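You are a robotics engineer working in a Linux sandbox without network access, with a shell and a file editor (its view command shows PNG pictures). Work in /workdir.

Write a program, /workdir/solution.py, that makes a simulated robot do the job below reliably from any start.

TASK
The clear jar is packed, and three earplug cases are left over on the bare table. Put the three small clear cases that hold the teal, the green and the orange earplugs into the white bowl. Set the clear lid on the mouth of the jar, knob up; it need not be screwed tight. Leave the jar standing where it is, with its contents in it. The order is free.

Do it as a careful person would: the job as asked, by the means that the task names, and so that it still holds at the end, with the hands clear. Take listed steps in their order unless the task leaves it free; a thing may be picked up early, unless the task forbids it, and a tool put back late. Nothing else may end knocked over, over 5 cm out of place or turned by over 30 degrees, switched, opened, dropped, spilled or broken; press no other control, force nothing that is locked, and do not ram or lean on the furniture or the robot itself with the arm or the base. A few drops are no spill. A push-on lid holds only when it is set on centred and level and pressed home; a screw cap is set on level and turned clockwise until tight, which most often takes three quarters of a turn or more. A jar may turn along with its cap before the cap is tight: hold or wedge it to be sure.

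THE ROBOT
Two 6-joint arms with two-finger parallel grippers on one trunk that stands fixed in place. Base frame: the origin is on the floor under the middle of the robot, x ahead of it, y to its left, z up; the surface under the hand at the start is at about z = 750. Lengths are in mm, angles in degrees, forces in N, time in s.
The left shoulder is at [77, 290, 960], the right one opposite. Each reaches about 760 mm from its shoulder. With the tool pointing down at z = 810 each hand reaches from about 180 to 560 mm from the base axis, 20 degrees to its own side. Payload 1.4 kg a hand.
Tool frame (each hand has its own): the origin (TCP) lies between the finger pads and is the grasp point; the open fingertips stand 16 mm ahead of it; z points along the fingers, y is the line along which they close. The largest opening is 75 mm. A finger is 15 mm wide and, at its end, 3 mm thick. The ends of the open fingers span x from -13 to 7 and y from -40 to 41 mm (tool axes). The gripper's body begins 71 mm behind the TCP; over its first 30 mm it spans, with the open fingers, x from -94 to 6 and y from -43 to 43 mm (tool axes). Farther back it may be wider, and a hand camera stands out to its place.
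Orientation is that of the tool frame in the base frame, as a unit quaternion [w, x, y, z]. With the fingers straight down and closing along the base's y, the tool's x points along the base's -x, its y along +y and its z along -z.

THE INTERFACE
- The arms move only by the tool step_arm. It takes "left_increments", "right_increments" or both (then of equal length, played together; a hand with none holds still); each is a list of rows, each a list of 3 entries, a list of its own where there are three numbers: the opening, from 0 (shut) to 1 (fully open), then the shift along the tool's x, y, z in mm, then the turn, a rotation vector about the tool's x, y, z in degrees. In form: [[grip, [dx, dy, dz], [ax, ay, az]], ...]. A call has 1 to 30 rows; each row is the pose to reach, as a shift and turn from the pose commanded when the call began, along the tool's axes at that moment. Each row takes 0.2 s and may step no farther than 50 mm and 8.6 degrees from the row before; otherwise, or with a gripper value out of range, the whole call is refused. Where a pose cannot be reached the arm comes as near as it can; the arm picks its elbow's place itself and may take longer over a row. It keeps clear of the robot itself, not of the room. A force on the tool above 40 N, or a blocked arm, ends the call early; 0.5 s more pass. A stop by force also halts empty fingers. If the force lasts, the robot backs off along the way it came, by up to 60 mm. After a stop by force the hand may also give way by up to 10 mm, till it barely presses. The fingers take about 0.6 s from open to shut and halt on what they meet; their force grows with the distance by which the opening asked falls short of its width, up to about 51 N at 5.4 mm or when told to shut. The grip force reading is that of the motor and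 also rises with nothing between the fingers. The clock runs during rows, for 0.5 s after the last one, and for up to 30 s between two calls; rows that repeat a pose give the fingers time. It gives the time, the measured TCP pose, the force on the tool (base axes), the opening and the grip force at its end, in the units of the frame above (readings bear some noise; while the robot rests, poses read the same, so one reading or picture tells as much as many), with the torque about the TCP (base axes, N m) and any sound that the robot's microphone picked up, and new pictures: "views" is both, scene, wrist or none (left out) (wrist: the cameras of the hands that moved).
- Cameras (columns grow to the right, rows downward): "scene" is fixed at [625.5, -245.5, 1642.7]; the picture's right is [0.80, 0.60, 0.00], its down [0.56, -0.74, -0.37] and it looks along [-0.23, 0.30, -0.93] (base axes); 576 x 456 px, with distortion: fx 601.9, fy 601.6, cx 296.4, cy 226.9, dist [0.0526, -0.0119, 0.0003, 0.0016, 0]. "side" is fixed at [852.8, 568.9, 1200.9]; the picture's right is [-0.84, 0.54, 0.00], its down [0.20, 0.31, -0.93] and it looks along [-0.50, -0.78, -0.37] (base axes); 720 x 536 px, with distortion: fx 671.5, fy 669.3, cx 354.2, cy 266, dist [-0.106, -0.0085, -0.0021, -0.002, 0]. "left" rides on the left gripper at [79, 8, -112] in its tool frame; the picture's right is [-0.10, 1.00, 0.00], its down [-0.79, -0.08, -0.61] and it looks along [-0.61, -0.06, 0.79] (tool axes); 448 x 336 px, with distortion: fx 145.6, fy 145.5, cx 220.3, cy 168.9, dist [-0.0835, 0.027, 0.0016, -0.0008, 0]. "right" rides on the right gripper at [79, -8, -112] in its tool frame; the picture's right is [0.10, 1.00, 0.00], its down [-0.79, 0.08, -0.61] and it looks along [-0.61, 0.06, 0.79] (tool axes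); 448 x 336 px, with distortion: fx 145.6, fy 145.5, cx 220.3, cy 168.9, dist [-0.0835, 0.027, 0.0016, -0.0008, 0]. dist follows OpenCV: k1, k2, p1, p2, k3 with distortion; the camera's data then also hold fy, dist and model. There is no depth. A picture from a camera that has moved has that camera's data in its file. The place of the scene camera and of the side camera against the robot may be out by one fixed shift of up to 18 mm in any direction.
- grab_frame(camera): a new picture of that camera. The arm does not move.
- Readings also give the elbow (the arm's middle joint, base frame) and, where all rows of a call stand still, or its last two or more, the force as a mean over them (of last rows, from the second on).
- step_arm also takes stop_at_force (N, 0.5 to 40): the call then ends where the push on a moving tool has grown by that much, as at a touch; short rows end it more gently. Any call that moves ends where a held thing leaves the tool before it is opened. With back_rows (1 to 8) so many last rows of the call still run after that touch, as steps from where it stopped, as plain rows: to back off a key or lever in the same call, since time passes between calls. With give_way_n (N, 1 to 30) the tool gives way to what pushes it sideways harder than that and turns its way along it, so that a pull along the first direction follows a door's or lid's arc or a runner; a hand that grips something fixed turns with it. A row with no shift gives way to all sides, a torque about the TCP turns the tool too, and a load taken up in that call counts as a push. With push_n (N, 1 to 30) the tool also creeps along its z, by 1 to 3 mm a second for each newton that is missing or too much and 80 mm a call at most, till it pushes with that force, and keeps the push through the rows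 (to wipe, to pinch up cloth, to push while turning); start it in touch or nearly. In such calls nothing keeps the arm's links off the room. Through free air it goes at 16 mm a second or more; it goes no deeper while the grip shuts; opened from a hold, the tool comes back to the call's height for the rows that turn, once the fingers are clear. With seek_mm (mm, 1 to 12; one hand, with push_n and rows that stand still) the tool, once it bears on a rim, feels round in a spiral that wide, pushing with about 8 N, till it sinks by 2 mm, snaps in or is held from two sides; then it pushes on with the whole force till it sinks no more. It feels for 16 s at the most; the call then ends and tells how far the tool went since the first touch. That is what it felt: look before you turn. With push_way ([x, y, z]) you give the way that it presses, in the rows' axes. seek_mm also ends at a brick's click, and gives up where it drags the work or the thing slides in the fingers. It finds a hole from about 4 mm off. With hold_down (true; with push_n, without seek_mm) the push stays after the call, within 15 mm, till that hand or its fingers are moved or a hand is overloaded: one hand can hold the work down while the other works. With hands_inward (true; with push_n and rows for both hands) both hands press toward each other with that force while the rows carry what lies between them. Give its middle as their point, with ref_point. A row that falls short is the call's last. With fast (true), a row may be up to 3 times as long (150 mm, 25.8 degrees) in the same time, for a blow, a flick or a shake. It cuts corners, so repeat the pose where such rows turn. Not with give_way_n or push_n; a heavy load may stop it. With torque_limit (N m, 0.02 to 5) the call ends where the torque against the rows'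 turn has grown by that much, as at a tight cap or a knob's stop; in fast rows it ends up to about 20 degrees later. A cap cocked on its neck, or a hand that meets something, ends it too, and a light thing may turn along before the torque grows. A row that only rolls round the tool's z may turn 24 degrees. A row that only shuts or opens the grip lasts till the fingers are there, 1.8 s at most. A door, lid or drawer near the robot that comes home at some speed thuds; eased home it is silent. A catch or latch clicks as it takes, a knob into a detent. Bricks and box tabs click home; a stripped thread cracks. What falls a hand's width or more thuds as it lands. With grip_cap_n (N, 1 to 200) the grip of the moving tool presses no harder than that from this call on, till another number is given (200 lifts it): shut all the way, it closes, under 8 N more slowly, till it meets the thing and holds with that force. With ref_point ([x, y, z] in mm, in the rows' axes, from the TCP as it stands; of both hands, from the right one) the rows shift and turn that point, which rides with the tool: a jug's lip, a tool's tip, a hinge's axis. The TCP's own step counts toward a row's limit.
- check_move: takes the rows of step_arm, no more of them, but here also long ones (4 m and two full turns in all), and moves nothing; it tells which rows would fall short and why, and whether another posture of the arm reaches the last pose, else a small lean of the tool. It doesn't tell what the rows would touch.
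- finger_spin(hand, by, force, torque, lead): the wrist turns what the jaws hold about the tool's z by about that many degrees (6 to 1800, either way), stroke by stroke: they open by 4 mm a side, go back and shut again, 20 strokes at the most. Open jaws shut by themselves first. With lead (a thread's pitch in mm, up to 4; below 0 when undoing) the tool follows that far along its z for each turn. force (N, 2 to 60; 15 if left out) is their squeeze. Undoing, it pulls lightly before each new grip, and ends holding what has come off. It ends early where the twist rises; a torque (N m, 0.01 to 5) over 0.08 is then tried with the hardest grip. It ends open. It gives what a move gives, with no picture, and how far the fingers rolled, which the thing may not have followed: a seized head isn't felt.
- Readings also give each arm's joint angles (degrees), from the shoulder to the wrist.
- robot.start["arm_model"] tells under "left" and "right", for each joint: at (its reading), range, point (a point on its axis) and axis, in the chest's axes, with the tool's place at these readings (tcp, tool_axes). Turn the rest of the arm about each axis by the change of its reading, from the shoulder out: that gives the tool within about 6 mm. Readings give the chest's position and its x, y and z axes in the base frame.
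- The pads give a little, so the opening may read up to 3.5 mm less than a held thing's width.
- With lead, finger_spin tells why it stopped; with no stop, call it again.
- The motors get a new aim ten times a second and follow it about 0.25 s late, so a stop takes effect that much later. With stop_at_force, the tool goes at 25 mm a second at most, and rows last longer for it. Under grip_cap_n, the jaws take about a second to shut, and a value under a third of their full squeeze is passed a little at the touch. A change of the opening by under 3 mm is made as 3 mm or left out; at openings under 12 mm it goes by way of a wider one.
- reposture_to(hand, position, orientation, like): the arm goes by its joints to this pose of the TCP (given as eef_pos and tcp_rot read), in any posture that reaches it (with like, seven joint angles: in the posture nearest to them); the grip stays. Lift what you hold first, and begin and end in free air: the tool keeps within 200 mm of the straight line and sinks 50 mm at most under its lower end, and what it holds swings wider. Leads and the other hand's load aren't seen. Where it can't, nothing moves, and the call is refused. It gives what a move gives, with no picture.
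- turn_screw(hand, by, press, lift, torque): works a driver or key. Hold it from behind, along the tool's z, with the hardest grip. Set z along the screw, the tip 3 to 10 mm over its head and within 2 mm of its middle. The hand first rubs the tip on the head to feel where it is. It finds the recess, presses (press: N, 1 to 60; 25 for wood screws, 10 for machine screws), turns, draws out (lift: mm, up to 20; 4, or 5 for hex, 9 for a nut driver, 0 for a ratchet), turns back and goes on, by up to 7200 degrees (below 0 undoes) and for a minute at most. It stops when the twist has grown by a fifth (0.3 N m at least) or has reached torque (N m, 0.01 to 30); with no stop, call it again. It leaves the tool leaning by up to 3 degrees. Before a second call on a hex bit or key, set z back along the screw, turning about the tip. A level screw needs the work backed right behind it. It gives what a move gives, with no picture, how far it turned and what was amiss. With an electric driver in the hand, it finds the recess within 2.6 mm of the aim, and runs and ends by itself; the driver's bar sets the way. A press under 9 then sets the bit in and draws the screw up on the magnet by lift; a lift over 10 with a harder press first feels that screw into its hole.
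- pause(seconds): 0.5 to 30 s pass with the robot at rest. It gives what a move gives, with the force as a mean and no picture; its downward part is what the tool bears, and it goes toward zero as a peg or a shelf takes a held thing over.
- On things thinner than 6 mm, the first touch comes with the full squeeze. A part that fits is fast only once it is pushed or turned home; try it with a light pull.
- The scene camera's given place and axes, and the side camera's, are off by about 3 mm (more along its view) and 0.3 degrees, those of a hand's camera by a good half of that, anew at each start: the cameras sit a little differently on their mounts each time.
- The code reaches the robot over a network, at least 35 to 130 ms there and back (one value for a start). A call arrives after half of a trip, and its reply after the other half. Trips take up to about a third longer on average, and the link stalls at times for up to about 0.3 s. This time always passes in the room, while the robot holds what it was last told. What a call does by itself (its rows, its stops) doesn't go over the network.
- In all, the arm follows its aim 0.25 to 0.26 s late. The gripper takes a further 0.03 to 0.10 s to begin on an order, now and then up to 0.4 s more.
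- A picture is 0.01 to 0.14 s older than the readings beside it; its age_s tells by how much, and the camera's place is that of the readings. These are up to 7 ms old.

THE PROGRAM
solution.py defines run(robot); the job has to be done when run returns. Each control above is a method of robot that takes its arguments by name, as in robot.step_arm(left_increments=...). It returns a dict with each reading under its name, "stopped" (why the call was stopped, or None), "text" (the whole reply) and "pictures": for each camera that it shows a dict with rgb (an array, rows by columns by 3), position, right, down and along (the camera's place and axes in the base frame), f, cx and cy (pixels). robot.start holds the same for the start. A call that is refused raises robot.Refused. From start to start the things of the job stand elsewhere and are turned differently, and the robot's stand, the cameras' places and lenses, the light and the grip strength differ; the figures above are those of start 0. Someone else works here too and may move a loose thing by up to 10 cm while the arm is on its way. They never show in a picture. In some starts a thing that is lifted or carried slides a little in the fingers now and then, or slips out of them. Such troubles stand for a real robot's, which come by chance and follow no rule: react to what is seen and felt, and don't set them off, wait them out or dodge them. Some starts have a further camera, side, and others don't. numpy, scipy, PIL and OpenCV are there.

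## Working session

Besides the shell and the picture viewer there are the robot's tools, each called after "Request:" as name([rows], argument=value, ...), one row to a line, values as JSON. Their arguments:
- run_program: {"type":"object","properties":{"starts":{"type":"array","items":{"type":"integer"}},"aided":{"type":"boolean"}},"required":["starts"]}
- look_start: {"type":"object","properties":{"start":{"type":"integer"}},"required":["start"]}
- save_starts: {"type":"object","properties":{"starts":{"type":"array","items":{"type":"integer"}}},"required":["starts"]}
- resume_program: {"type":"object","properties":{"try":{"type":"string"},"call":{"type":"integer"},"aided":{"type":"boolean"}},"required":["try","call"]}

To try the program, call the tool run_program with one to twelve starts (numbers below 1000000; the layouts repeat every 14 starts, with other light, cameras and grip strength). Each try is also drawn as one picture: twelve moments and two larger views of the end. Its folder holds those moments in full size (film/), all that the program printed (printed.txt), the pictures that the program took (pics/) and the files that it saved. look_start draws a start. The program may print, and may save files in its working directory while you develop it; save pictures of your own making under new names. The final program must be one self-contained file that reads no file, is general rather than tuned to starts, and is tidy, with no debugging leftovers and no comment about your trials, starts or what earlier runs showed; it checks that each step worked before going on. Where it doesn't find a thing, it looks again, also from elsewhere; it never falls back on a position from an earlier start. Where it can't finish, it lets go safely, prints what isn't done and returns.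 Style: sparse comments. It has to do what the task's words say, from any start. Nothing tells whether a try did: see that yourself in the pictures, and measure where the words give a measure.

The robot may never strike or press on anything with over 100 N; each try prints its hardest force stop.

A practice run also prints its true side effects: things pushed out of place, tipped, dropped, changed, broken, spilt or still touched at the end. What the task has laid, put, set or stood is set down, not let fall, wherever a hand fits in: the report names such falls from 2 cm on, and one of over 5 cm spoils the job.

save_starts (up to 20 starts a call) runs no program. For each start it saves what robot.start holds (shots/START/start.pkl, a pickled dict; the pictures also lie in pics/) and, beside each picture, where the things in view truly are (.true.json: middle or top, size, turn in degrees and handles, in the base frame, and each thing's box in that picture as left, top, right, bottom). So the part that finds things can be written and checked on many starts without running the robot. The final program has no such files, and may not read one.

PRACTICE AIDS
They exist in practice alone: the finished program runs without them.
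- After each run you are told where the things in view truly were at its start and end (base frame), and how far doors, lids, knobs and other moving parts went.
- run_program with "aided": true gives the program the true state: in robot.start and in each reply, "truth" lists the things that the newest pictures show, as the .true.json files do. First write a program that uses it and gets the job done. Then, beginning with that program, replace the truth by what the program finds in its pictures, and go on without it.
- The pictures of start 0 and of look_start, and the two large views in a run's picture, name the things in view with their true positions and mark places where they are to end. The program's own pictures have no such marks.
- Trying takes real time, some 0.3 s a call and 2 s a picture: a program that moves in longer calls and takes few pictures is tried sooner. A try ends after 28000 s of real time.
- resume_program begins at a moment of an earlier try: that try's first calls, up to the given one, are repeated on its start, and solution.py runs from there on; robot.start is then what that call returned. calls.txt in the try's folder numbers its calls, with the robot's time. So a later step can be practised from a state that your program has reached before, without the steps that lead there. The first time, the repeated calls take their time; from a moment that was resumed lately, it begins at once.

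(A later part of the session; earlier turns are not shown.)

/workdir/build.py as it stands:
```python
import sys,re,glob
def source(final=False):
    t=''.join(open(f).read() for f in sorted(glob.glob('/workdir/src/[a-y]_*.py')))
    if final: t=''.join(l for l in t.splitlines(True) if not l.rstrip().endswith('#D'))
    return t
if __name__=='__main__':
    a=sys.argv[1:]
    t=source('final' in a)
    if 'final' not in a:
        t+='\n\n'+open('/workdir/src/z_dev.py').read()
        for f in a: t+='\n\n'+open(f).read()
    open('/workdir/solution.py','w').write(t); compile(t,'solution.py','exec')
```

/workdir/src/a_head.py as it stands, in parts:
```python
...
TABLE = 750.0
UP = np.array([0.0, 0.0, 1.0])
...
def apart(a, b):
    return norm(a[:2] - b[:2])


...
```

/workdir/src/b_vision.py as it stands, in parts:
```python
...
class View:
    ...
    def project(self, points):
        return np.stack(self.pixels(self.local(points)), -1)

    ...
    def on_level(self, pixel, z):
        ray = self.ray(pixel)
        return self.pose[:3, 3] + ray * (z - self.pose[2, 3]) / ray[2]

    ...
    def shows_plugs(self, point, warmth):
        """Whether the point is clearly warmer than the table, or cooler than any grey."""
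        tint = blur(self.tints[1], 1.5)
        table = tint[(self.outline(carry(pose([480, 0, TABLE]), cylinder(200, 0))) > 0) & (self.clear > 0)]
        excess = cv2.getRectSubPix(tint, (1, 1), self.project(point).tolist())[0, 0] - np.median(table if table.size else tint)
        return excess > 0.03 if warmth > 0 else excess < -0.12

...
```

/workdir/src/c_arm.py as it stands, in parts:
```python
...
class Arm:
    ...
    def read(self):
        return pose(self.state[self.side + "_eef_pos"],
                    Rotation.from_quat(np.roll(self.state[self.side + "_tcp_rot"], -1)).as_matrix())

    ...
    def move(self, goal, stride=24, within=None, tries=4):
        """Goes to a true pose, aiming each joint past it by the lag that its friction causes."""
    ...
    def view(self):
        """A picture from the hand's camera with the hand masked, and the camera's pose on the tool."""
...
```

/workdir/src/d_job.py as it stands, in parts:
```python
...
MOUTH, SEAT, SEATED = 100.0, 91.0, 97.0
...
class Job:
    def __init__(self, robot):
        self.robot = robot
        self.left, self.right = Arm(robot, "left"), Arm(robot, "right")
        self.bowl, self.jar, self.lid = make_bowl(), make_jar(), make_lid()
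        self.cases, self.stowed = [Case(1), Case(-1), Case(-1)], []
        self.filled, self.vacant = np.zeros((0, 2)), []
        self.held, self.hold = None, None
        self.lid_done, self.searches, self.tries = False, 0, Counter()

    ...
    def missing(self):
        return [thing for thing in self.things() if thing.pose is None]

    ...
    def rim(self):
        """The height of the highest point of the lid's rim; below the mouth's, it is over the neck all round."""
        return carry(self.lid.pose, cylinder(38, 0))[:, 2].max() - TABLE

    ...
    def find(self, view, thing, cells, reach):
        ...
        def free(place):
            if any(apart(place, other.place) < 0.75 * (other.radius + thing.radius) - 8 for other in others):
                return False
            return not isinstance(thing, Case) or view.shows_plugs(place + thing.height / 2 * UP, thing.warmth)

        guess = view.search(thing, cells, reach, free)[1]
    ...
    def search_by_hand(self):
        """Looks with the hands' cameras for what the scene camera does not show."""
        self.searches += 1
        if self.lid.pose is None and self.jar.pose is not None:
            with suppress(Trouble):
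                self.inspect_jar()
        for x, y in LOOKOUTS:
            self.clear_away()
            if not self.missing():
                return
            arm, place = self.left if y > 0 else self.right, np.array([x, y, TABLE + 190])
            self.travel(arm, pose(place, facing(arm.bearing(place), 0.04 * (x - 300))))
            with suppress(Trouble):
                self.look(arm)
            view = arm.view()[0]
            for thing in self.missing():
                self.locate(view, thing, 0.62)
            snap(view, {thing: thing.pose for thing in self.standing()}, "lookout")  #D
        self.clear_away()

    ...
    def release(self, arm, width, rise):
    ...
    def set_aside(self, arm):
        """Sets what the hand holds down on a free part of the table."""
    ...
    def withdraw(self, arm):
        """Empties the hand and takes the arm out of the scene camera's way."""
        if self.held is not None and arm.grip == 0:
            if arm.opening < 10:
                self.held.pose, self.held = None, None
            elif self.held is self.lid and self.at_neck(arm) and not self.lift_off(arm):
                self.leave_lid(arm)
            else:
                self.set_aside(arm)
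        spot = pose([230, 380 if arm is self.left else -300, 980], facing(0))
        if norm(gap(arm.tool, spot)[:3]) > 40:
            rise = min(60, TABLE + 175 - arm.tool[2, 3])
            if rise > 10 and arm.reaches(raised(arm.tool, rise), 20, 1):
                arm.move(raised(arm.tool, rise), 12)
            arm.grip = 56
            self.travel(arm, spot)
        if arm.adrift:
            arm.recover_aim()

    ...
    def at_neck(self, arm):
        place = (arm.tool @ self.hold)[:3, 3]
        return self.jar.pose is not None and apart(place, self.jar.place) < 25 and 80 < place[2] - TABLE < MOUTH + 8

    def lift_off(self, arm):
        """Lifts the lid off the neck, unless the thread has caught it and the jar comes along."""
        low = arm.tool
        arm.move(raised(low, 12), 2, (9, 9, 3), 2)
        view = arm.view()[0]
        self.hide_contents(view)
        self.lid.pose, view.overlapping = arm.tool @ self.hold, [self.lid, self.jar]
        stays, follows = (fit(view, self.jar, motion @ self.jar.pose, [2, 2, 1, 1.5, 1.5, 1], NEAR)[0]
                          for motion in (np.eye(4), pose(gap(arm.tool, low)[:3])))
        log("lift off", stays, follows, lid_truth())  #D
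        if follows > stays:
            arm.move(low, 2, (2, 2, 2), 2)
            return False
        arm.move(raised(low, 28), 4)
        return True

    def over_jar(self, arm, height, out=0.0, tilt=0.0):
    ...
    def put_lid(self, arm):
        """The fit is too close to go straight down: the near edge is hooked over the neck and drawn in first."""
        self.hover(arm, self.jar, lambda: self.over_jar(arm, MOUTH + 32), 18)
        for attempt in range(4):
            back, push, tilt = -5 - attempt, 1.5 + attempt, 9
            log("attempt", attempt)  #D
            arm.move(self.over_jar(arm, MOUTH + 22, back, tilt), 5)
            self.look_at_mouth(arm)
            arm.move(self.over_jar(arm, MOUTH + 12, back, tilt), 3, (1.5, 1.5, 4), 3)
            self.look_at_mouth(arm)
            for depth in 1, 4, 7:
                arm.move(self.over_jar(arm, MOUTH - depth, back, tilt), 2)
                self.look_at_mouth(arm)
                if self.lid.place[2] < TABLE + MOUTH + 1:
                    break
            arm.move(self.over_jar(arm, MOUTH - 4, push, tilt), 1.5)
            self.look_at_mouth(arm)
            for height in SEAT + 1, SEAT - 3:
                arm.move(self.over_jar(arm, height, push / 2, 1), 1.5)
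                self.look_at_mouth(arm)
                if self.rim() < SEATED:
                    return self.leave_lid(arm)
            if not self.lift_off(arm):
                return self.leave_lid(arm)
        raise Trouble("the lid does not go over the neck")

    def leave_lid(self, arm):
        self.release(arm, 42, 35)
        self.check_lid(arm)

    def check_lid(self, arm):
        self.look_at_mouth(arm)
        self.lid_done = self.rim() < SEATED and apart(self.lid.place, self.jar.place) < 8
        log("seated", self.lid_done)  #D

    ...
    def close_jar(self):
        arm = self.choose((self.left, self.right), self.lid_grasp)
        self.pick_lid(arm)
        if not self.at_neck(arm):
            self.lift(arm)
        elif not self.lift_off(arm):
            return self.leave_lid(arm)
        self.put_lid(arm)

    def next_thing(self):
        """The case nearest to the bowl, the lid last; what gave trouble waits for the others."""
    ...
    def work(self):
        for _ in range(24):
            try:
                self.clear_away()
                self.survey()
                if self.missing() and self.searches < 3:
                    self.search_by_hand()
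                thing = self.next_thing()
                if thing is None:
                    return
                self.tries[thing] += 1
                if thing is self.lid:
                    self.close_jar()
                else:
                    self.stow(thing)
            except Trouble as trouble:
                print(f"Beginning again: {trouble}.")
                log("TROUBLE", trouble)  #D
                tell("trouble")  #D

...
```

```bash
cd /workdir; cat > ed.py <<'E'
class Ed:
    def __init__(s,p): s.p='/workdir/src/'+p; s.t=open(s.p).read()
    def sub(s,a,b,n=1):
        assert s.t.count(a)==n,(a,s.t.count(a)); s.t=s.t.replace(a,b)
    def between(s,a,b,new):
        i=s.t.index(a); j=s.t.index(b,i) if b else len(s.t); s.t=s.t[:i]+new+s.t[j:]
    def save(s): open(s.p,'w').write(s.t)
E
python - <<'E'
from ed import Ed
e=Ed('d_job.py')
e.sub('''            return not isinstance(thing, Case) or view.shows_plugs(place + thing.height / 2 * UP, thing.warmth)
''','''            if not isinstance(thing, Case):
                return True
            middle = place + thing.height / 2 * UP
            sight = view.on_level(view.project(middle), TABLE + 30)
            if any(apart(sight, other.place) < other.radius - 15 for other in others if other in (self.bowl, self.jar)):
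                return False
            return view.shows_plugs(middle, thing.warmth)
''')
e.sub("self.lid_done, self.searches, self.tries = False, 0, Counter()","self.lid_done, self.sought, self.tries = False, Counter(), Counter()")
e.sub('''        self.searches += 1
''','''        self.sought.update(self.missing())
''')
e.sub('''                if self.missing() and self.searches < 3:
                    self.search_by_hand()
                thing = self.next_thing()
                if thing is None:
                    return
                self.tries[thing] += 1
''','''                if any(self.sought[thing] < 2 for thing in self.missing()):
                    self.search_by_hand()
                thing = self.next_thing()
                if thing is None:
                    return
                self.tries[thing] += 1
                self.sought[thing] = 0
''')
e.sub('''            if arm.opening < 10:
                self.held.pose, self.held = None, None
            elif self.held is self.lid and self.at_neck(arm) and not self.lift_off(arm):
                self.leave_lid(arm)
            else:
                self.set_aside(arm)
''','''            if arm.opening < 10:
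                self.held.pose, self.held = None, None
            elif not self.at_neck(arm) or self.lift_off(arm):
                self.set_aside(arm)
''')
e.sub('''        place = (arm.tool @ self.hold)[:3, 3]
        return self.jar.pose is not None and apart''','''        if self.held is not self.lid or self.jar.pose is None:
            return False
        place = (arm.tool @ self.hold)[:3, 3]
        return apart''')
e.sub('''unless the thread has caught it and the jar comes along."""''','''unless the jar comes along: then the thread has caught it and it stays on."""''')
e.sub('''            arm.move(low, 2, (2, 2, 2), 2)
            return False
''','''            arm.move(low, 2, (2, 2, 2), 2)
            self.release(arm, 42, 35)
            self.lid_done = True
            return False
''')
e.sub('''                if self.rim() < SEATED:
                    return self.leave_lid(arm)
            if not self.lift_off(arm):
                return self.leave_lid(arm)
''','''                if self.rim() < SEATED:
                    self.release(arm, 42, 35)
                    return self.check_lid(arm)
            if not self.lift_off(arm):
                return
''')
e.between("    def leave_lid","    def check_lid","")
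e.sub('''        elif not self.lift_off(arm):
            return self.leave_lid(arm)
''','''        elif not self.lift_off(arm):
            return
''')
e.save()
E
python build.py final && python build.py
cat > sm.sh <<'E'
for d in "$@"; do echo "== $d $(tail -1 $d/out.txt) $(grep -c ' lid 0' $d/out.txt) looks; rim $(grep ' lid 0' $d/out.txt | tail -1 | sed -E 's/.*rim ([0-9.]+).*/\1/')"; grep -E "TROUBLE|follow|attempt [1-9]|check_move|Traceback|Error|reposture|seated False|inspect|lift off" $d/out.txt | cut -c1-170 | head -${N:-12}; done
E
```

```text
(no output)
```

Request:
run_program(starts=[100,101,102,103,104,105,106,107,108,109], aided=true)

```text
start 100: the program ran to its end; ended at 438 s after 205 calls; force stops 0; side effects: none; picture: runs/009_start100/film.png
truly, at the start (base frame, mm): earplug case middle [433.0, 63.0, 755.0], turned -107.0 degrees; bowl middle [699.0, -96.0, 773.0], turned 78.0 degrees; earplug case middle [456.0, -27.0, 755.0], turned 80.0 degrees; earplug case middle [324.0, 80.0, 755.0], turned -1.0 degrees; jar lid middle [460.0, 170.0, 772.0], turned 180.0 degrees; knobbed jar middle [618.0, 105.0, 800.0], turned 28.0 degrees; case lid middle [324.0, 80.0, 765.0], turned to -0.0 degrees (shut 0.0, open 170.0); earplug middle [317.0, 79.0, 757.0], turned -88.0 degrees; earplug middle [331.0, 81.0, 757.0], turned 92.0 degrees; case lid middle [456.0, -27.0, 765.0], turned to -0.0 degrees (shut 0.0, open 170.0); case lid middle [433.0, 63.0, 765.0], turned to -0.0 degrees (shut 0.0, open 170.0); earplug middle [456.0, -34.0, 757.0], turned -7.0 degrees; earplug middle [434.0, 70.0, 757.0], turned 166.0 degrees; earplug middle [456.0, -20.0, 757.0], turned 173.0 degrees; earplug middle [432.0, 56.0,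 757.0], turned -14.0 degrees; earplug middle [612.0, 101.0, 777.0]
truly, at the end (base frame, mm): earplug case middle [704.0, -101.0, 773.0], turned -74.0 degrees; bowl middle [698.0, -99.0, 773.0], turned 83.0 degrees; earplug case middle [728.0, -89.0, 771.0], turned 107.0 degrees; earplug case middle [681.0, -104.0, 775.0], turned -73.0 degrees; jar lid middle [619.0, 105.0, 863.0], turned 180.0 degrees; knobbed jar middle [619.0, 105.0, 800.0], turned 33.0 degrees
truly, parts that move: case lid turns from 0 (shut) to 170 (open) degrees: -0 at the start, -0 to -0 on the way, -0 at the end; case lid turns from 0 (shut) to 170 (open) degrees: -0 at the start, -0 to -0 on the way, -0 at the end; case lid turns from 0 (shut) to 170 (open) degrees: -0 at the start, -0 to -0 on the way, -0 at the end; case lid turns from 0 (shut) to 170 (open) degrees: -0 at the start, -0 to -0 on the way, -0 at the end; case lid turns from 0 (shut) to 170 (open) degrees: -0 at the start, -0 to -0 on the way, -0 at the end; case lid turns from 0 (shut) to 170 (open) degrees: -0 at the start, -0 to -0 on the way, -0 at the end; case lid turns from 0 (shut) to 170 (open) degrees: -0 at the start, -0 to -0 on the way, -0 at the end; case lid turns from 0 (shut) to 170 (open) degrees: -0 at the start, -0 to -0 on the way, -0 at the end
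Beginning again: things are not where they were.
Done: the three cases are in the bowl and the lid is on the jar.

start 101: the program ran to its end; ended at 315 s after 153 calls; force stops 0; side effects: none; picture: runs/009_start101/film.png
truly, at the start (base frame, mm): earplug case middle [446.0, 13.0, 755.0], turned -128.0 degrees; bowl middle [554.0, -122.0, 773.0], turned -27.0 degrees; earplug case middle [389.0, -81.0, 755.0], turned 13.0 degrees; earplug case middle [313.0, -22.0, 755.0], turned 153.0 degrees; jar lid middle [410.0, 120.0, 772.0], turned 180.0 degrees; knobbed jar middle [542.0, 69.0, 800.0], turned 6.0 degrees; case lid middle [389.0, -81.0, 765.0], turned to -0.0 degrees (shut 0.0, open 170.0); case lid middle [313.0, -22.0, 765.0], turned to -0.0 degrees (shut 0.0, open 170.0); earplug middle [382.0, -84.0, 757.0], turned -74.0 degrees; earplug middle [319.0, -24.0, 757.0], turned 66.0 degrees; earplug middle [395.0, -79.0, 757.0], turned 106.0 degrees; earplug middle [307.0, -20.0, 757.0], turned -114.0 degrees; case lid middle [446.0, 13.0, 765.0], turned to -0.0 degrees (shut 0.0, open 170.0); earplug middle [449.0, 19.0, 757.0], turned 145.0 degrees; earplug middle [442.0, 7.0, 757.0], turned -34.0 degrees; earplug middle [535.0, 67.0, 777.0]
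truly, at the end (base frame, mm): earplug case middle [545.0, -127.0, 762.0], turned -70.0 degrees; bowl middle [554.0, -122.0, 773.0], turned -27.0 degrees; earplug case middle [580.0, -113.0, 769.0], turned -70.0 degrees; earplug case middle [536.0, -132.0, 780.0], turned 108.0 degrees; jar lid middle [543.0, 72.0, 863.0], turned -178.0 degrees; knobbed jar middle [543.0, 72.0, 800.0], turned 12.0 degrees; case lid middle [536.0, -132.0, 790.0], turned to -0.0 degrees (shut 0.0, open 170.0); earplug middle [538.0, -137.0, 782.0], turned 22.0 degrees; earplug middle [533.0, -125.0, 782.0], turned -159.0 degrees; earplug middle [544.0, -135.0, 764.0], turned 20.0 degrees; case lid middle [544.0, -127.0, 772.0], turned to -0.0 degrees (shut 0.0, open 170.0); earplug middle [539.0, -121.0, 764.0], turned -159.0 degrees; case lid middle [576.0, -114.0, 778.0], turned to -0.0 degrees (shut 0.0, open 170.0)
truly, parts that move: case lid turns from 0 (shut) to 170 (open) degrees: -0 at the start, -0 to -0 on the way, -0 at the end; case lid turns from 0 (shut) to 170 (open) degrees: -0 at the start, -0 to -0 on the way, -0 at the end; case lid turns from 0 (shut) to 170 (open) degrees: -0 at the start, -0 to -0 on the way, -0 at the end; case lid turns from 0 (shut) to 170 (open) degrees: -0 at the start, -0 to -0 on the way, -0 at the end; case lid turns from 0 (shut) to 170 (open) degrees: -0 at the start, -0 to -0 on the way, -0 at the end; case lid turns from 0 (shut) to 170 (open) degrees: -0 at the start, -0 to -0 on the way, -0 at the end; case lid turns from 0 (shut) to 170 (open) degrees: -0 at the start, -0 to -0 on the way, -0 at the end; case lid turns from 0 (shut) to 170 (open) degrees: -0 at the start, -0 to -0 on the way, -0 at the end
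Done: the three cases are in the bowl and the lid is on the jar.

start 102: the program ran to its end; ended at 329 s after 157 calls; force stops 0; side effects: none; picture: runs/009_start102/film.png
truly, at the start (base frame, mm): earplug case middle [403.0, -27.0, 755.0], turned -34.0 degrees; bowl middle [615.0, -267.0, 773.0], turned -14.0 degrees; earplug case middle [406.0, -158.0, 755.0], turned 98.0 degrees; earplug case middle [308.0, -67.0, 755.0], turned 17.0 degrees; jar lid middle [410.0, 70.0, 772.0], turned 180.0 degrees; knobbed jar middle [566.0, 63.0, 800.0], turned -35.0 degrees; case lid middle [308.0, -67.0, 765.0], turned to -0.0 degrees (shut 0.0, open 170.0); case lid middle [406.0, -158.0, 765.0], turned to -0.0 degrees (shut 0.0, open 170.0); earplug middle [302.0, -70.0, 757.0], turned -70.0 degrees; earplug middle [314.0, -64.0, 757.0], turned 110.0 degrees; earplug middle [408.0, -165.0, 757.0], turned 11.0 degrees; earplug middle [404.0, -152.0, 757.0], turned -169.0 degrees; case lid middle [403.0, -27.0, 765.0], turned to -0.0 degrees (shut 0.0, open 170.0); earplug middle [397.0, -24.0, 757.0], turned -121.0 degrees; earplug middle [409.0, -30.0, 757.0], turned 59.0 degrees; earplug middle [559.0, 66.0, 777.0]
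truly, at the end (base frame, mm): earplug case middle [607.0, -271.0, 762.0], turned -78.0 degrees; bowl middle [618.0, -269.0, 773.0], turned -12.0 degrees; earplug case middle [646.0, -267.0, 769.0], turned 96.0 degrees; earplug case middle [639.0, -271.0, 785.0], turned -84.0 degrees; jar lid middle [573.0, 59.0, 863.0], turned -172.0 degrees; knobbed jar middle [573.0, 59.0, 800.0], turned -35.0 degrees; case lid middle [606.0, -271.0, 772.0], turned to -0.0 degrees (shut 0.0, open 170.0); earplug middle [602.0, -264.0, 764.0], turned -170.0 degrees; earplug middle [605.0, -278.0, 764.0], turned 12.0 degrees; case lid middle [634.0, -271.0, 794.0], turned to -0.0 degrees (shut 0.0, open 170.0)
truly, parts that move: case lid turns from 0 (shut) to 170 (open) degrees: -0 at the start, -0 to -0 on the way, -0 at the end; case lid turns from 0 (shut) to 170 (open) degrees: -0 at the start, -0 to -0 on the way, -0 at the end; case lid turns from 0 (shut) to 170 (open) degrees: -0 at the start, -0 to -0 on the way, -0 at the end; case lid turns from 0 (shut) to 170 (open) degrees: -0 at the start, -0 to -0 on the way, -0 at the end; case lid turns from 0 (shut) to 170 (open) degrees: -0 at the start, -0 to -0 on the way, -0 at the end; case lid turns from 0 (shut) to 170 (open) degrees: -0 at the start, -0 to -0 on the way, -0 at the end; case lid turns from 0 (shut) to 170 (open) degrees: -0 at the start, -0 to -0 on the way, -0 at the end; case lid turns from 0 (shut) to 170 (open) degrees: -0 at the start, -0 to -0 on the way, -0 at the end
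Done: the three cases are in the bowl and the lid is on the jar.

start 103: the program ran to its end; ended at 299 s after 150 calls; force stops 0; side effects: none; picture: runs/009_start103/film.png
truly, at the start (base frame, mm): earplug case middle [360.0, -28.0, 755.0], turned 21.0 degrees; bowl middle [510.0, -187.0, 773.0], turned -110.0 degrees; earplug case middle [318.0, -110.0, 755.0], turned -134.0 degrees; earplug case middle [250.0, -30.0, 755.0], turned 104.0 degrees; jar lid middle [360.0, 70.0, 772.0], turned 180.0 degrees; knobbed jar middle [529.0, 30.0, 800.0], turned 60.0 degrees; case lid middle [318.0, -110.0, 765.0], turned to -0.0 degrees (shut 0.0, open 170.0); earplug middle [314.0, -115.0, 757.0], turned -41.0 degrees; earplug middle [322.0, -105.0, 757.0], turned 139.0 degrees; case lid middle [250.0, -30.0, 765.0], turned to -0.0 degrees (shut 0.0, open 170.0); earplug middle [248.0, -24.0, 757.0], turned -163.0 degrees; earplug middle [252.0, -36.0, 757.0], turned 17.0 degrees; case lid middle [360.0, -28.0, 765.0], turned to -0.0 degrees (shut 0.0, open 170.0); earplug middle [354.0, -32.0, 757.0], turned -66.0 degrees; earplug middle [366.0, -25.0, 757.0], turned 114.0 degrees; case lid middle [529.0, 30.0, 785.0], turned to -0.0 degrees (shut 0.0, open 170.0)
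truly, at the end (base frame, mm): earplug case middle [494.0, -192.0, 765.0], turned -76.0 degrees; bowl middle [510.0, -187.0, 773.0], turned -110.0 degrees; earplug case middle [532.0, -183.0, 767.0], turned -76.0 degrees; earplug case middle [529.0, -196.0, 784.0], turned 103.0 degrees; jar lid middle [531.0, 31.0, 863.0], turned -173.0 degrees; knobbed jar middle [531.0, 31.0, 800.0], turned 66.0 degrees; case lid middle [496.0, -192.0, 775.0], turned to -0.0 degrees (shut 0.0, open 170.0); earplug middle [496.0, -198.0, 767.0], turned 17.0 degrees; earplug middle [492.0, -186.0, 767.0], turned -163.0 degrees; case lid middle [527.0, -197.0, 794.0], turned to -0.0 degrees (shut 0.0, open 170.0); earplug middle [531.0, -202.0, 786.0], turned 16.0 degrees; earplug middle [526.0, -189.0, 785.0], turned -164.0 degrees; case lid middle [529.0, -184.0, 777.0], turned to -0.0 degrees (shut 0.0, open 170.0); case lid middle [553.0, 442.0, 769.0], turned to -0.0 degrees (shut 0.0, open 170.0); earplug middle [530.0, -190.0, 768.0], turned 16.0 degrees; earplug middle [527.0, -177.0, 768.0], turned -163.0 degrees
truly, parts that move: case lid turns from 0 (shut) to 170 (open) degrees: -0 at the start, -0 to -0 on the way, -0 at the end; case lid turns from 0 (shut) to 170 (open) degrees: -0 at the start, -0 to -0 on the way, -0 at the end; case lid turns from 0 (shut) to 170 (open) degrees: -0 at the start, -0 to -0 on the way, -0 at the end; case lid turns from 0 (shut) to 170 (open) degrees: -0 at the start, -0 to -0 on the way, -0 at the end; case lid turns from 0 (shut) to 170 (open) degrees: -0 at the start, -0 to -0 on the way, -0 at the end; case lid turns from 0 (shut) to 170 (open) degrees: -0 at the start, -0 to -0 on the way, -0 at the end; case lid turns from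 0 (shut) to 170 (open) degrees: -0 at the start, -0 to -0 on the way, -0 at the end; case lid turns from 0 (shut) to 170 (open) degrees: -0 at the start, -0 to -0 on the way, -0 at the end
Done: the three cases are in the bowl and the lid is on the jar.

start 104: the program ran to its end; ended at 334 s after 164 calls; force stops 0; side effects: none; picture: runs/009_start104/film.png
truly, at the start (base frame, mm): earplug case middle [433.0, 13.0, 755.0], turned -150.0 degrees; bowl middle [532.0, -135.0, 773.0], turned 150.0 degrees; earplug case middle [404.0, -58.0, 755.0], turned 108.0 degrees; earplug case middle [303.0, 4.0, 755.0], turned 160.0 degrees; jar lid middle [410.0, 120.0, 772.0], turned 180.0 degrees; knobbed jar middle [566.0, 39.0, 800.0], turned -97.0 degrees; case lid middle [303.0, 4.0, 765.0], turned to -0.0 degrees (shut 0.0, open 170.0); earplug middle [296.0, 5.0, 757.0], turned -107.0 degrees; earplug middle [310.0, 2.0, 757.0], turned 73.0 degrees; case lid middle [404.0, -58.0, 765.0], turned to -0.0 degrees (shut 0.0, open 170.0); earplug middle [407.0, -64.0, 757.0], turned 22.0 degrees; earplug middle [401.0, -52.0, 757.0], turned -159.0 degrees; case lid middle [433.0, 13.0, 765.0], turned to -0.0 degrees (shut 0.0, open 170.0); earplug middle [428.0, 9.0, 757.0], turned -57.0 degrees; earplug middle [439.0, 17.0, 757.0], turned 123.0 degrees; case lid middle [566.0, 39.0, 785.0], turned to -0.0 degrees (shut 0.0, open 170.0)
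truly, at the end (base frame, mm): earplug case middle [608.0, -184.0, 762.0], turned -76.0 degrees; bowl middle [617.0, -178.0, 773.0], turned 150.0 degrees; earplug case middle [644.0, -173.0, 769.0], turned 103.0 degrees; earplug case middle [607.0, -191.0, 780.0], turned 102.0 degrees; jar lid middle [568.0, 36.0, 863.0], turned -179.0 degrees; knobbed jar middle [568.0, 36.0, 800.0], turned -92.0 degrees; case lid middle [607.0, -191.0, 790.0], turned to -0.0 degrees (shut 0.0, open 170.0); earplug middle [609.0, -199.0, 782.0], turned 16.0 degrees; earplug middle [605.0, -186.0, 782.0], turned -164.0 degrees; case lid middle [603.0, 492.0, 769.0], turned to -0.0 degrees (shut 0.0, open 170.0)
truly, parts that move: case lid turns from 0 (shut) to 170 (open) degrees: -0 at the start, -0 to -0 on the way, -0 at the end; case lid turns from 0 (shut) to 170 (open) degrees: -0 at the start, -0 to -0 on the way, -0 at the end; case lid turns from 0 (shut) to 170 (open) degrees: -0 at the start, -0 to -0 on the way, -0 at the end; case lid turns from 0 (shut) to 170 (open) degrees: -0 at the start, -0 to -0 on the way, -0 at the end; case lid turns from 0 (shut) to 170 (open) degrees: -0 at the start, -0 to -0 on the way, -0 at the end; case lid turns from 0 (shut) to 170 (open) degrees: -0 at the start, -0 to -0 on the way, -0 at the end; case lid turns from 0 (shut) to 170 (open) degrees: -0 at the start, -0 to -0 on the way, -0 at the end; case lid turns from 0 (shut) to 170 (open) degrees: -0 at the start, -0 to -0 on the way, -0 at the end
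Done: the three cases are in the bowl and the lid is on the jar.

start 105: the program ran to its end; ended at 333 s after 158 calls; force stops 0; side effects: none; picture: runs/009_start105/film.png
truly, at the start (base frame, mm): earplug case middle [442.0, 2.0, 755.0], turned 45.0 degrees; bowl middle [646.0, -168.0, 773.0], turned -160.0 degrees; earplug case middle [403.0, -56.0, 755.0], turned 78.0 degrees; earplug case middle [293.0, 16.0, 755.0], turned 117.0 degrees; jar lid middle [410.0, 120.0, 772.0], turned 180.0 degrees; knobbed jar middle [578.0, 85.0, 800.0], turned -178.0 degrees; case lid middle [403.0, -56.0, 765.0], turned to -0.0 degrees (shut 0.0, open 170.0); earplug middle [402.0, -63.0, 757.0], turned -9.0 degrees; earplug middle [404.0, -49.0, 757.0], turned 171.0 degrees; case lid middle [293.0, 16.0, 765.0], turned to -0.0 degrees (shut 0.0, open 170.0); earplug middle [289.0, 22.0, 757.0], turned -150.0 degrees; earplug middle [297.0, 10.0, 757.0], turned 30.0 degrees; case lid middle [442.0, 2.0, 765.0], turned to -0.0 degrees (shut 0.0, open 170.0); earplug middle [438.0, -4.0, 757.0], turned -42.0 degrees; earplug middle [446.0, 7.0, 757.0], turned 138.0 degrees; earplug middle [571.0, 84.0, 777.0]
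truly, at the end (base frame, mm): earplug case middle [676.0, -162.0, 771.0], turned 103.0 degrees; bowl middle [646.0, -168.0, 773.0], turned -160.0 degrees; earplug case middle [644.0, -173.0, 770.0], turned 103.0 degrees; earplug case middle [625.0, -184.0, 778.0], turned 115.0 degrees; jar lid middle [585.0, 84.0, 863.0], turned -176.0 degrees; knobbed jar middle [585.0, 84.0, 800.0], turned -172.0 degrees; case lid middle [603.0, 492.0, 769.0], turned to -0.0 degrees (shut 0.0, open 170.0)
truly, parts that move: case lid turns from 0 (shut) to 170 (open) degrees: -0 at the start, -0 to -0 on the way, -0 at the end; case lid turns from 0 (shut) to 170 (open) degrees: -0 at the start, -0 to -0 on the way, -0 at the end; case lid turns from 0 (shut) to 170 (open) degrees: -0 at the start, -0 to -0 on the way, -0 at the end; case lid turns from 0 (shut) to 170 (open) degrees: -0 at the start, -0 to -0 on the way, -0 at the end; case lid turns from 0 (shut) to 170 (open) degrees: -0 at the start, -0 to -0 on the way, -0 at the end; case lid turns from 0 (shut) to 170 (open) degrees: -0 at the start, -0 to -0 on the way, -0 at the end; case lid turns from 0 (shut) to 170 (open) degrees: -0 at the start, -0 to -0 on the way, -0 at the end; case lid turns from 0 (shut) to 170 (open) degrees: -0 at the start, -0 to -0 on the way, -0 at the end
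Done: the three cases are in the bowl and the lid is on the jar.

start 106: the program ran to its end; ended at 398 s after 220 calls; force stops 0; side effects: none; picture: runs/009_start106/film.png
truly, at the start (base frame, mm): earplug case middle [447.0, 79.0, 755.0], turned 120.0 degrees; bowl middle [553.0, -31.0, 773.0], turned -178.0 degrees; earplug case middle [435.0, -33.0, 755.0], turned -115.0 degrees; earplug case middle [318.0, 46.0, 755.0], turned 163.0 degrees; jar lid middle [410.0, 170.0, 772.0], turned 180.0 degrees; knobbed jar middle [579.0, 150.0, 800.0], turned 95.0 degrees; case lid middle [435.0, -33.0, 765.0], turned to -0.0 degrees (shut 0.0, open 170.0); earplug middle [433.0, -40.0, 757.0], turned -22.0 degrees; earplug middle [437.0, -27.0, 757.0], turned 158.0 degrees; case lid middle [318.0, 46.0, 765.0], turned to -0.0 degrees (shut 0.0, open 170.0); earplug middle [325.0, 45.0, 757.0], turned 76.0 degrees; earplug middle [311.0, 47.0, 757.0], turned -104.0 degrees; case lid middle [447.0, 79.0, 765.0], turned to -0.0 degrees (shut 0.0, open 170.0); earplug middle [443.0, 84.0, 757.0], turned -147.0 degrees; earplug middle [452.0, 73.0, 757.0], turned 33.0 degrees; case lid middle [579.0, 150.0, 785.0], turned to -0.0 degrees (shut 0.0, open 170.0)
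truly, at the end (base frame, mm): earplug case middle [570.0, -24.0, 784.0], turned 120.0 degrees; bowl middle [553.0, -31.0, 773.0], turned -178.0 degrees; earplug case middle [570.0, -24.0, 766.0], turned -61.0 degrees; earplug case middle [540.0, -40.0, 771.0], turned 120.0 degrees; jar lid middle [582.0, 152.0, 863.0], turned -175.0 degrees; knobbed jar middle [582.0, 152.0, 800.0], turned 101.0 degrees; case lid middle [536.0, -43.0, 779.0], turned to -0.0 degrees (shut 0.0, open 170.0); earplug middle [539.0, -45.0, 771.0], turned 32.0 degrees; earplug middle [532.0, -34.0, 771.0], turned -148.0 degrees; earplug middle [582.0, 157.0, 777.0]
truly, parts that move: case lid turns from 0 (shut) to 170 (open) degrees: -0 at the start, -0 to -0 on the way, -0 at the end; case lid turns from 0 (shut) to 170 (open) degrees: -0 at the start, -0 to -0 on the way, -0 at the end; case lid turns from 0 (shut) to 170 (open) degrees: -0 at the start, -0 to -0 on the way, -0 at the end; case lid turns from 0 (shut) to 170 (open) degrees: -0 at the start, -0 to -0 on the way, -0 at the end; case lid turns from 0 (shut) to 170 (open) degrees: -0 at the start, -0 to -0 on the way, -0 at the end; case lid turns from 0 (shut) to 170 (open) degrees: -0 at the start, -0 to -0 on the way, -0 at the end; case lid turns from 0 (shut) to 170 (open) degrees: -0 at the start, -0 to -0 on the way, -0 at the end; case lid turns from 0 (shut) to 170 (open) degrees: -0 at the start, -0 to -0 on the way, -0 at the end
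Beginning again: things are not where they were.
Beginning again: things are not where they were.
Beginning again: things are not where they were.
Beginning again: things are not where they were.
Done: the three cases are in the bowl and the lid is on the jar.

start 107: the program ran to its end; ended at 389 s after 176 calls; force stops 0; side effects: none; picture: runs/009_start107/film.png
truly, at the start (base frame, mm): earplug case middle [349.0, 77.0, 755.0], turned -3.0 degrees; bowl middle [532.0, -106.0, 773.0], turned 118.0 degrees; earplug case middle [323.0, -14.0, 755.0], turned -165.0 degrees; earplug case middle [263.0, 45.0, 755.0], turned 3.0 degrees; jar lid middle [360.0, 170.0, 772.0], turned 180.0 degrees; knobbed jar middle [527.0, 145.0, 800.0], turned -87.0 degrees; case lid middle [323.0, -14.0, 765.0], turned to -0.0 degrees (shut 0.0, open 170.0); earplug middle [317.0, -17.0, 757.0], turned -72.0 degrees; earplug middle [329.0, -11.0, 757.0], turned 108.0 degrees; case lid middle [263.0, 45.0, 765.0], turned to -0.0 degrees (shut 0.0, open 170.0); earplug middle [270.0, 46.0, 757.0], turned 96.0 degrees; earplug middle [256.0, 44.0, 757.0], turned -84.0 degrees; case lid middle [349.0, 77.0, 765.0], turned to -0.0 degrees (shut 0.0, open 170.0); earplug middle [342.0, 76.0, 757.0], turned -91.0 degrees; earplug middle [356.0, 77.0, 757.0], turned 90.0 degrees; case lid middle [527.0, 145.0, 785.0], turned to -0.0 degrees (shut 0.0, open 170.0)
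truly, at the end (base frame, mm): earplug case middle [511.0, -116.0, 774.0], turned -72.0 degrees; bowl middle [532.0, -106.0, 773.0], turned 118.0 degrees; earplug case middle [543.0, -102.0, 762.0], turned 107.0 degrees; earplug case middle [546.0, -104.0, 780.0], turned -71.0 degrees; jar lid middle [532.0, 143.0, 863.0], turned -174.0 degrees; knobbed jar middle [532.0, 143.0, 800.0], turned -88.0 degrees; case lid middle [509.0, -116.0, 784.0], turned to -0.0 degrees (shut 0.0, open 170.0); earplug middle [512.0, -122.0, 776.0], turned 21.0 degrees; earplug middle [507.0, -109.0, 776.0], turned -159.0 degrees; case lid middle [545.0, -104.0, 790.0], turned to -0.0 degrees (shut 0.0, open 170.0); earplug middle [549.0, -109.0, 782.0], turned 22.0 degrees; earplug middle [543.0, -97.0, 782.0], turned -158.0 degrees; earplug middle [527.0, 148.0, 777.0]; case lid middle [528.0, 142.0, 785.0], turned to -0.0 degrees (shut 0.0, open 170.0); case lid middle [543.0, -102.0, 772.0], turned to -0.0 degrees (shut 0.0, open 170.0); earplug middle [545.0, -108.0, 764.0], turned 20.0 degrees
truly, parts that move: case lid turns from 0 (shut) to 170 (open) degrees: -0 at the start, -0 to -0 on the way, -0 at the end; case lid turns from 0 (shut) to 170 (open) degrees: -0 at the start, -0 to -0 on the way, -0 at the end; case lid turns from 0 (shut) to 170 (open) degrees: -0 at the start, -0 to -0 on the way, -0 at the end; case lid turns from 0 (shut) to 170 (open) degrees: -0 at the start, -0 to -0 on the way, -0 at the end; case lid turns from 0 (shut) to 170 (open) degrees: -0 at the start, -0 to -0 on the way, -0 at the end; case lid turns from 0 (shut) to 170 (open) degrees: -0 at the start, -0 to -0 on the way, -0 at the end; case lid turns from 0 (shut) to 170 (open)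 degrees: -0 at the start, -0 to -0 on the way, -0 at the end; case lid turns from 0 (shut) to 170 (open) degrees: -0 at the start, -0 to -0 on the way, -0 at the end
Done: the three cases are in the bowl and the lid is on the jar.

start 108: the program ran to its end; ended at 332 s after 157 calls; force stops 0; side effects: none; picture: runs/009_start108/film.png
truly, at the start (base frame, mm): earplug case middle [382.0, 102.0, 755.0], turned 88.0 degrees; bowl middle [603.0, -133.0, 773.0], turned 93.0 degrees; earplug case middle [409.0, -27.0, 755.0], turned 141.0 degrees; earplug case middle [333.0, 45.0, 755.0], turned -153.0 degrees; jar lid middle [460.0, 170.0, 772.0], turned 180.0 degrees; knobbed jar middle [612.0, 197.0, 800.0], turned -121.0 degrees; case lid middle [382.0, 102.0, 765.0], turned to -0.0 degrees (shut 0.0, open 170.0); earplug middle [382.0, 109.0, 757.0], turned -179.0 degrees; case lid middle [333.0, 45.0, 765.0], turned to -0.0 degrees (shut 0.0, open 170.0); earplug middle [327.0, 41.0, 757.0], turned -60.0 degrees; earplug middle [383.0, 95.0, 757.0], turned 1.0 degrees; case lid middle [409.0, -27.0, 765.0], turned to -0.0 degrees (shut 0.0, open 170.0); earplug middle [339.0, 49.0, 757.0], turned 120.0 degrees; earplug middle [403.0, -23.0, 757.0], turned -126.0 degrees; earplug middle [415.0, -31.0, 757.0], turned 55.0 degrees; case lid middle [612.0, 197.0, 785.0], turned to -0.0 degrees (shut 0.0, open 170.0)
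truly, at the end (base frame, mm): earplug case middle [599.0, -136.0, 769.0], turned 108.0 degrees; bowl middle [603.0, -133.0, 773.0], turned 93.0 degrees; earplug case middle [633.0, -124.0, 773.0], turned 108.0 degrees; earplug case middle [579.0, -143.0, 778.0], turned 110.0 degrees; jar lid middle [615.0, 196.0, 863.0], turned -173.0 degrees; knobbed jar middle [615.0, 196.0, 800.0], turned -122.0 degrees; ceiling light switch middle [29.0, -448.0, 1302.0], turned to 6.0 degrees (shut -6.0, open 6.0); case lid middle [575.0, -144.0, 788.0], turned to -0.0 degrees (shut 0.0, open 170.0); wall light switch middle [10.0, -448.0, 1302.0], turned to 6.0 degrees (shut -6.0, open 6.0); earplug middle [578.0, -151.0, 779.0], turned 24.0 degrees; earplug middle [573.0, -138.0, 779.0], turned -156.0 degrees; shelf light switch middle [-9.0, -448.0, 1302.0], turned to -6.0 degrees (shut -6.0, open 6.0); case lid middle [595.0, -137.0, 778.0], turned to -0.0 degrees (shut 0.0, open 170.0); earplug middle [599.0, -146.0, 769.0], turned 18.0 degrees; earplug middle [594.0, -133.0, 769.0], turned -160.0 degrees
truly, parts that move: case lid turns from 0 (shut) to 170 (open) degrees: -0 at the start, -0 to -0 on the way, -0 at the end; case lid turns from 0 (shut) to 170 (open) degrees: -0 at the start, -0 to -0 on the way, -0 at the end; case lid turns from 0 (shut) to 170 (open) degrees: -0 at the start, -0 to -0 on the way, -0 at the end; case lid turns from 0 (shut) to 170 (open) degrees: -0 at the start, -0 to -0 on the way, -0 at the end; ceiling light switch turns from -6 (shut) to 6 (open) degrees: 6 at the start, 6 to 6 on the way, 6 at the end; case lid turns from 0 (shut) to 170 (open) degrees: -0 at the start, -0 to -0 on the way, -0 at the end; case lid turns from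 0 (shut) to 170 (open) degrees: -0 at the start, -0 to -0 on the way, -0 at the end; case lid turns from 0 (shut) to 170 (open) degrees: -0 at the start, -0 to -0 on the way, -0 at the end
Done: the three cases are in the bowl and the lid is on the jar.

start 109: the program ran to its end; ended at 340 s after 158 calls; force stops 0; side effects: none; picture: runs/009_start109/film.png
truly, at the start (base frame, mm): earplug case middle [451.0, -26.0, 755.0], turned -133.0 degrees; bowl middle [669.0, -140.0, 773.0], turned -169.0 degrees; earplug case middle [419.0, -114.0, 755.0], turned -142.0 degrees; earplug case middle [294.0, 19.0, 755.0], turned -118.0 degrees; jar lid middle [410.0, 70.0, 772.0], turned 180.0 degrees; knobbed jar middle [578.0, 96.0, 800.0], turned 173.0 degrees; case lid middle [419.0, -114.0, 765.0], turned to -0.0 degrees (shut 0.0, open 170.0); earplug middle [414.0, -119.0, 757.0], turned -49.0 degrees; case lid middle [294.0, 19.0, 765.0], turned to -0.0 degrees (shut 0.0, open 170.0); earplug middle [296.0, 25.0, 757.0], turned 155.0 degrees; earplug middle [424.0, -109.0, 757.0], turned 131.0 degrees; earplug middle [291.0, 12.0, 757.0], turned -25.0 degrees; case lid middle [451.0, -26.0, 765.0], turned to -0.0 degrees (shut 0.0, open 170.0); earplug middle [447.0, -31.0, 757.0], turned -40.0 degrees; earplug middle [455.0, -20.0, 757.0], turned 140.0 degrees; earplug middle [570.0, 95.0, 777.0]
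truly, at the end (base frame, mm): earplug case middle [696.0, -132.0, 770.0], turned -72.0 degrees; bowl middle [668.0, -141.0, 773.0], turned -168.0 degrees; earplug case middle [659.0, -146.0, 762.0], turned -73.0 degrees; earplug case middle [689.0, -139.0, 785.0], turned -73.0 degrees; jar lid middle [586.0, 93.0, 863.0], turned -167.0 degrees; knobbed jar middle [586.0, 93.0, 800.0], turned 177.0 degrees
truly, parts that move: case lid turns from 0 (shut) to 170 (open) degrees: -0 at the start, -0 to -0 on the way, -0 at the end; case lid turns from 0 (shut) to 170 (open) degrees: -0 at the start, -0 to -0 on the way, -0 at the end; case lid turns from 0 (shut) to 170 (open) degrees: -0 at the start, -0 to -0 on the way, -0 at the end; case lid turns from 0 (shut) to 170 (open) degrees: -0 at the start, -0 to -0 on the way, -0 at the end; case lid turns from 0 (shut) to 170 (open) degrees: -0 at the start, -0 to -0 on the way, -0 at the end; case lid turns from 0 (shut) to 170 (open) degrees: -0 at the start, -0 to -0 on the way, -0 at the end; case lid turns from 0 (shut) to 170 (open) degrees: -0 at the start, -0 to -0 on the way, -0 at the end; case lid turns from 0 (shut) to 170 (open) degrees: -0 at the start, -0 to -0 on the way, -0 at the end
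Done: the three cases are in the bowl and the lid is on the jar.
```

```bash
cd /workdir; sh sm.sh runs/009*; for s in 100 106; do echo; grep -B3 TROUBLE runs/009_start$s/out.txt | grep -v " move " | cut -c1-200; done; grep -E "locate|survey case|survey teal|survey or" runs/009_start107/out.txt | tail -n +1 | cut -c1-120 | head -20
```

```text
== runs/009_start100 [205] real time 852.2582621574402 7 looks; rim 91.1
[11] follow jar 0.25 [19.7  2.7 -0. ]
[31] TROUBLE things are not where they were
[53] follow jar 0.28 [-25.6 -40.2   0. ]
[89] follow jar 0.09 [-71.4 120.1   0. ]
[89] follow lid 0.31 [-2.4  0.5  0. ]
[105] follow jar -0.13 [ 20.3 -18.1   0. ]
[127] follow jar 0.2 [-24.9  -8.    0. ]
[145] follow jar 0.22 [  80.2 -117.    -0. ]
== runs/009_start101 [153] real time 676.5141263008118 10 looks; rim 91.7
[96] follow jar 0.53 [-3.8  5.5 -0. ]
== runs/009_start102 [157] real time 687.4495050907135 6 looks; rim 93.1
[81] follow jar 0.26 [-2.9 -8.5 -0. ]
== runs/009_start103 [150] real time 656.4253652095795 7 looks; rim 93.2
[78] follow lid 0.28 [-19.5 -55.3  -0. ]
== runs/009_start104 [164] real time 735.0379519462585 10 looks; rim 91.3
[28] follow bowl 0.95 [ 86.2 -41.2  -0. ]
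[65] follow jar 0.37 [ 98.  138.3   0. ]
[68] follow jar 0.55 [  7.3 -15.5  -0. ]
[86] follow jar 0.31 [-27.7 -10.9  -0. ]
[103] follow jar 0.27 [  84.2 -113.4   -0. ]
[106] follow jar 0.13 [  8.7 -12.    0. ]
== runs/009_start105 [158] real time 732.8823943138123 11 looks; rim 94.1
[11] follow jar 0.39 [ 3.2 -3.3  0. ]
[46] follow jar 0.25 [ 4.4 61.9  0. ]
[81] follow lid 0.3 [-64.6 -73.4   0. ]
[100] follow jar 0.33 [78.1 91.7 -0. ]
== runs/009_start106 [220] real time 764.4438169002533 12 looks; rim 93.0
[11] follow jar 0.28 [ -5.  -20.2   0. ]
[27] follow jar 0.41 [ 0.9 -8.1  0. ]
[49] TROUBLE things are not where they were
[65] TROUBLE things are not where they were
[93] follow jar 0.24 [-38.  104.3  -0. ]
[164] TROUBLE things are not where they were
[180] TROUBLE things are not where they were
== runs/009_start107 [176] real time 824.485552072525 12 looks; rim 93.3
[46] follow jar 0.28 [-2.6 -3.6 -0. ]
[80] follow jar 0.23 [-7.5 -4.5 -0. ]
[147] seated False
[166] lift off 0.7526284456253052 0.8035667538642883 [ 0. -1. 91.] tilt 1
== runs/009_start108 [157] real time 721.0230810642242 7 looks; rim 92.0
[27] follow jar 0.28 [-18.5   5.5  -0. ]
[46] follow lid 0.34 [-13.8  -2.4   0. ]
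[62] follow jar 0.31 [79.4 79.8 -0. ]
[100] follow jar 0.35 [45.  53.5  0. ]
[117] follow jar -0.0 [-79.7  59.9   0. ]
== runs/009_start109 [158] real time 612.9946360588074 10 looks; rim 92.7
[80] follow jar 0.23 [-108.9   21.    -0. ]
[117] follow jar 0.33 [ 8.3 -6.5 -0. ]

[31] hold 0.47 [ 6.   1.2  2.2 -5.6 19.2  0. ] 34.6
[31] look bowl err [ -5.3 -16.8 -18.8   1.5   6.8  -5.3] moved [0. 0. 0.] {'bow0': -0.04, 'jar1': 0.0, 'lid2': 0.0, 'ora3': 0.0, 'tea4': 0.0}
[31] TROUBLE things are not where they were

[46] grasp [426.7  79.7 769.9] [47.2 54.9 73.8 26.5 98.  16.7] z [ 21.9  12.  -51.2] cost 7.3 14
[49] look teal or green case err [-9.5 -4.7 -7.1 -1.3  1.7 -1.3] moved [0. 0. 0.] {'bow0': 0.97, 'jar1': 0.34, 'lid2': 0.83, 'ora3': 0.0, 'tea4': 0.39}
[49] TROUBLE things are not where they were
--
[62] grasp [426.3  79.5 769.9] [47.2 54.8 73.9 26.5 97.9 16.6] z [ 21.9  12.  -51.2] cost 7.3 14
[65] look teal or green case err [-9.4 -4.4 -6.9 -1.2  1.6 -1.3] moved [0. 0. 0.] {'bow0': 0.97, 'jar1': 0.37, 'lid2': 0.83, 'ora3': 0.0, 'tea4': 0.41}
[65] TROUBLE things are not where they were
--
[161] grasp [426.   80.5 769.9] [47.1 54.7 74.1 26.  96.8 14.1] z [ 21.3  13.  -51.2] cost 6.9 14
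[164] look teal or green case err [-10.8  -4.4  -5.6  -1.1   2.   -1. ] moved [1.6 2.6 4.8] {'bow0': 0.95, 'jar1': 0.34, 'tea2': 0.5}
[164] TROUBLE things are not where they were
--
[177] grasp [424.9  78.5 769.9] [47.1 54.2 75.  25.6 96.9 14.3] z [ 21.4  13.  -51.2] cost 6.9 14
[180] look teal or green case err [-10.6  -4.2  -6.2  -1.2   1.8  -1.1] moved [1.9 3.9 4.8] {'bow0': 0.95, 'jar1': 0.38, 'tea2': 0.5}
[180] TROUBLE things are not where they were
[5] locate bowl 1.0  [ 534.  -113.1  750. ] vs true [ 2.  -7.1]
[5] locate jar 0.78  [529.9 136.5 750. ] vs true [ 2.9 -8.5]
[5] locate lid 0.98  [363.5 160.9 750. ] vs true [ 3.5 -9.1]
[5] locate orange case 0.89 False [267.6  36.9 750. ] vs true [ 4.6 -8.1]
[5] locate teal or green case 0.99 False [352.7  68.4 750. ] vs true [ 3.7 -8.6]
[5] locate teal or green case 0.98 False [327.4 -21.6 750. ] vs true [ 4.4 -7.6]
[40] survey orange case 0.89 [267.6  36.9 750. ] vs true [ 4.6 -8.1]
[40] survey teal or green case 0.99 [352.7  68.5 750. ] vs true [ 3.7 -8.5]
[74] survey orange case 0.89 [267.6  36.9 750. ] vs true [ 4.6 -8.1]
[108] locate teal or green case 0.0 False False 
[108] locate teal or green case 0.0 False False 
[108] locate orange case 0.0 False False 
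[151] locate teal or green case 0.0 False False 
[151] locate teal or green case 0.0 False False 
[151] locate orange case 0.0 False False 
[176] locate teal or green case 0.0 False False 
[176] locate teal or green case 0.0 False False 
[176] locate orange case 0.0 False False 
```

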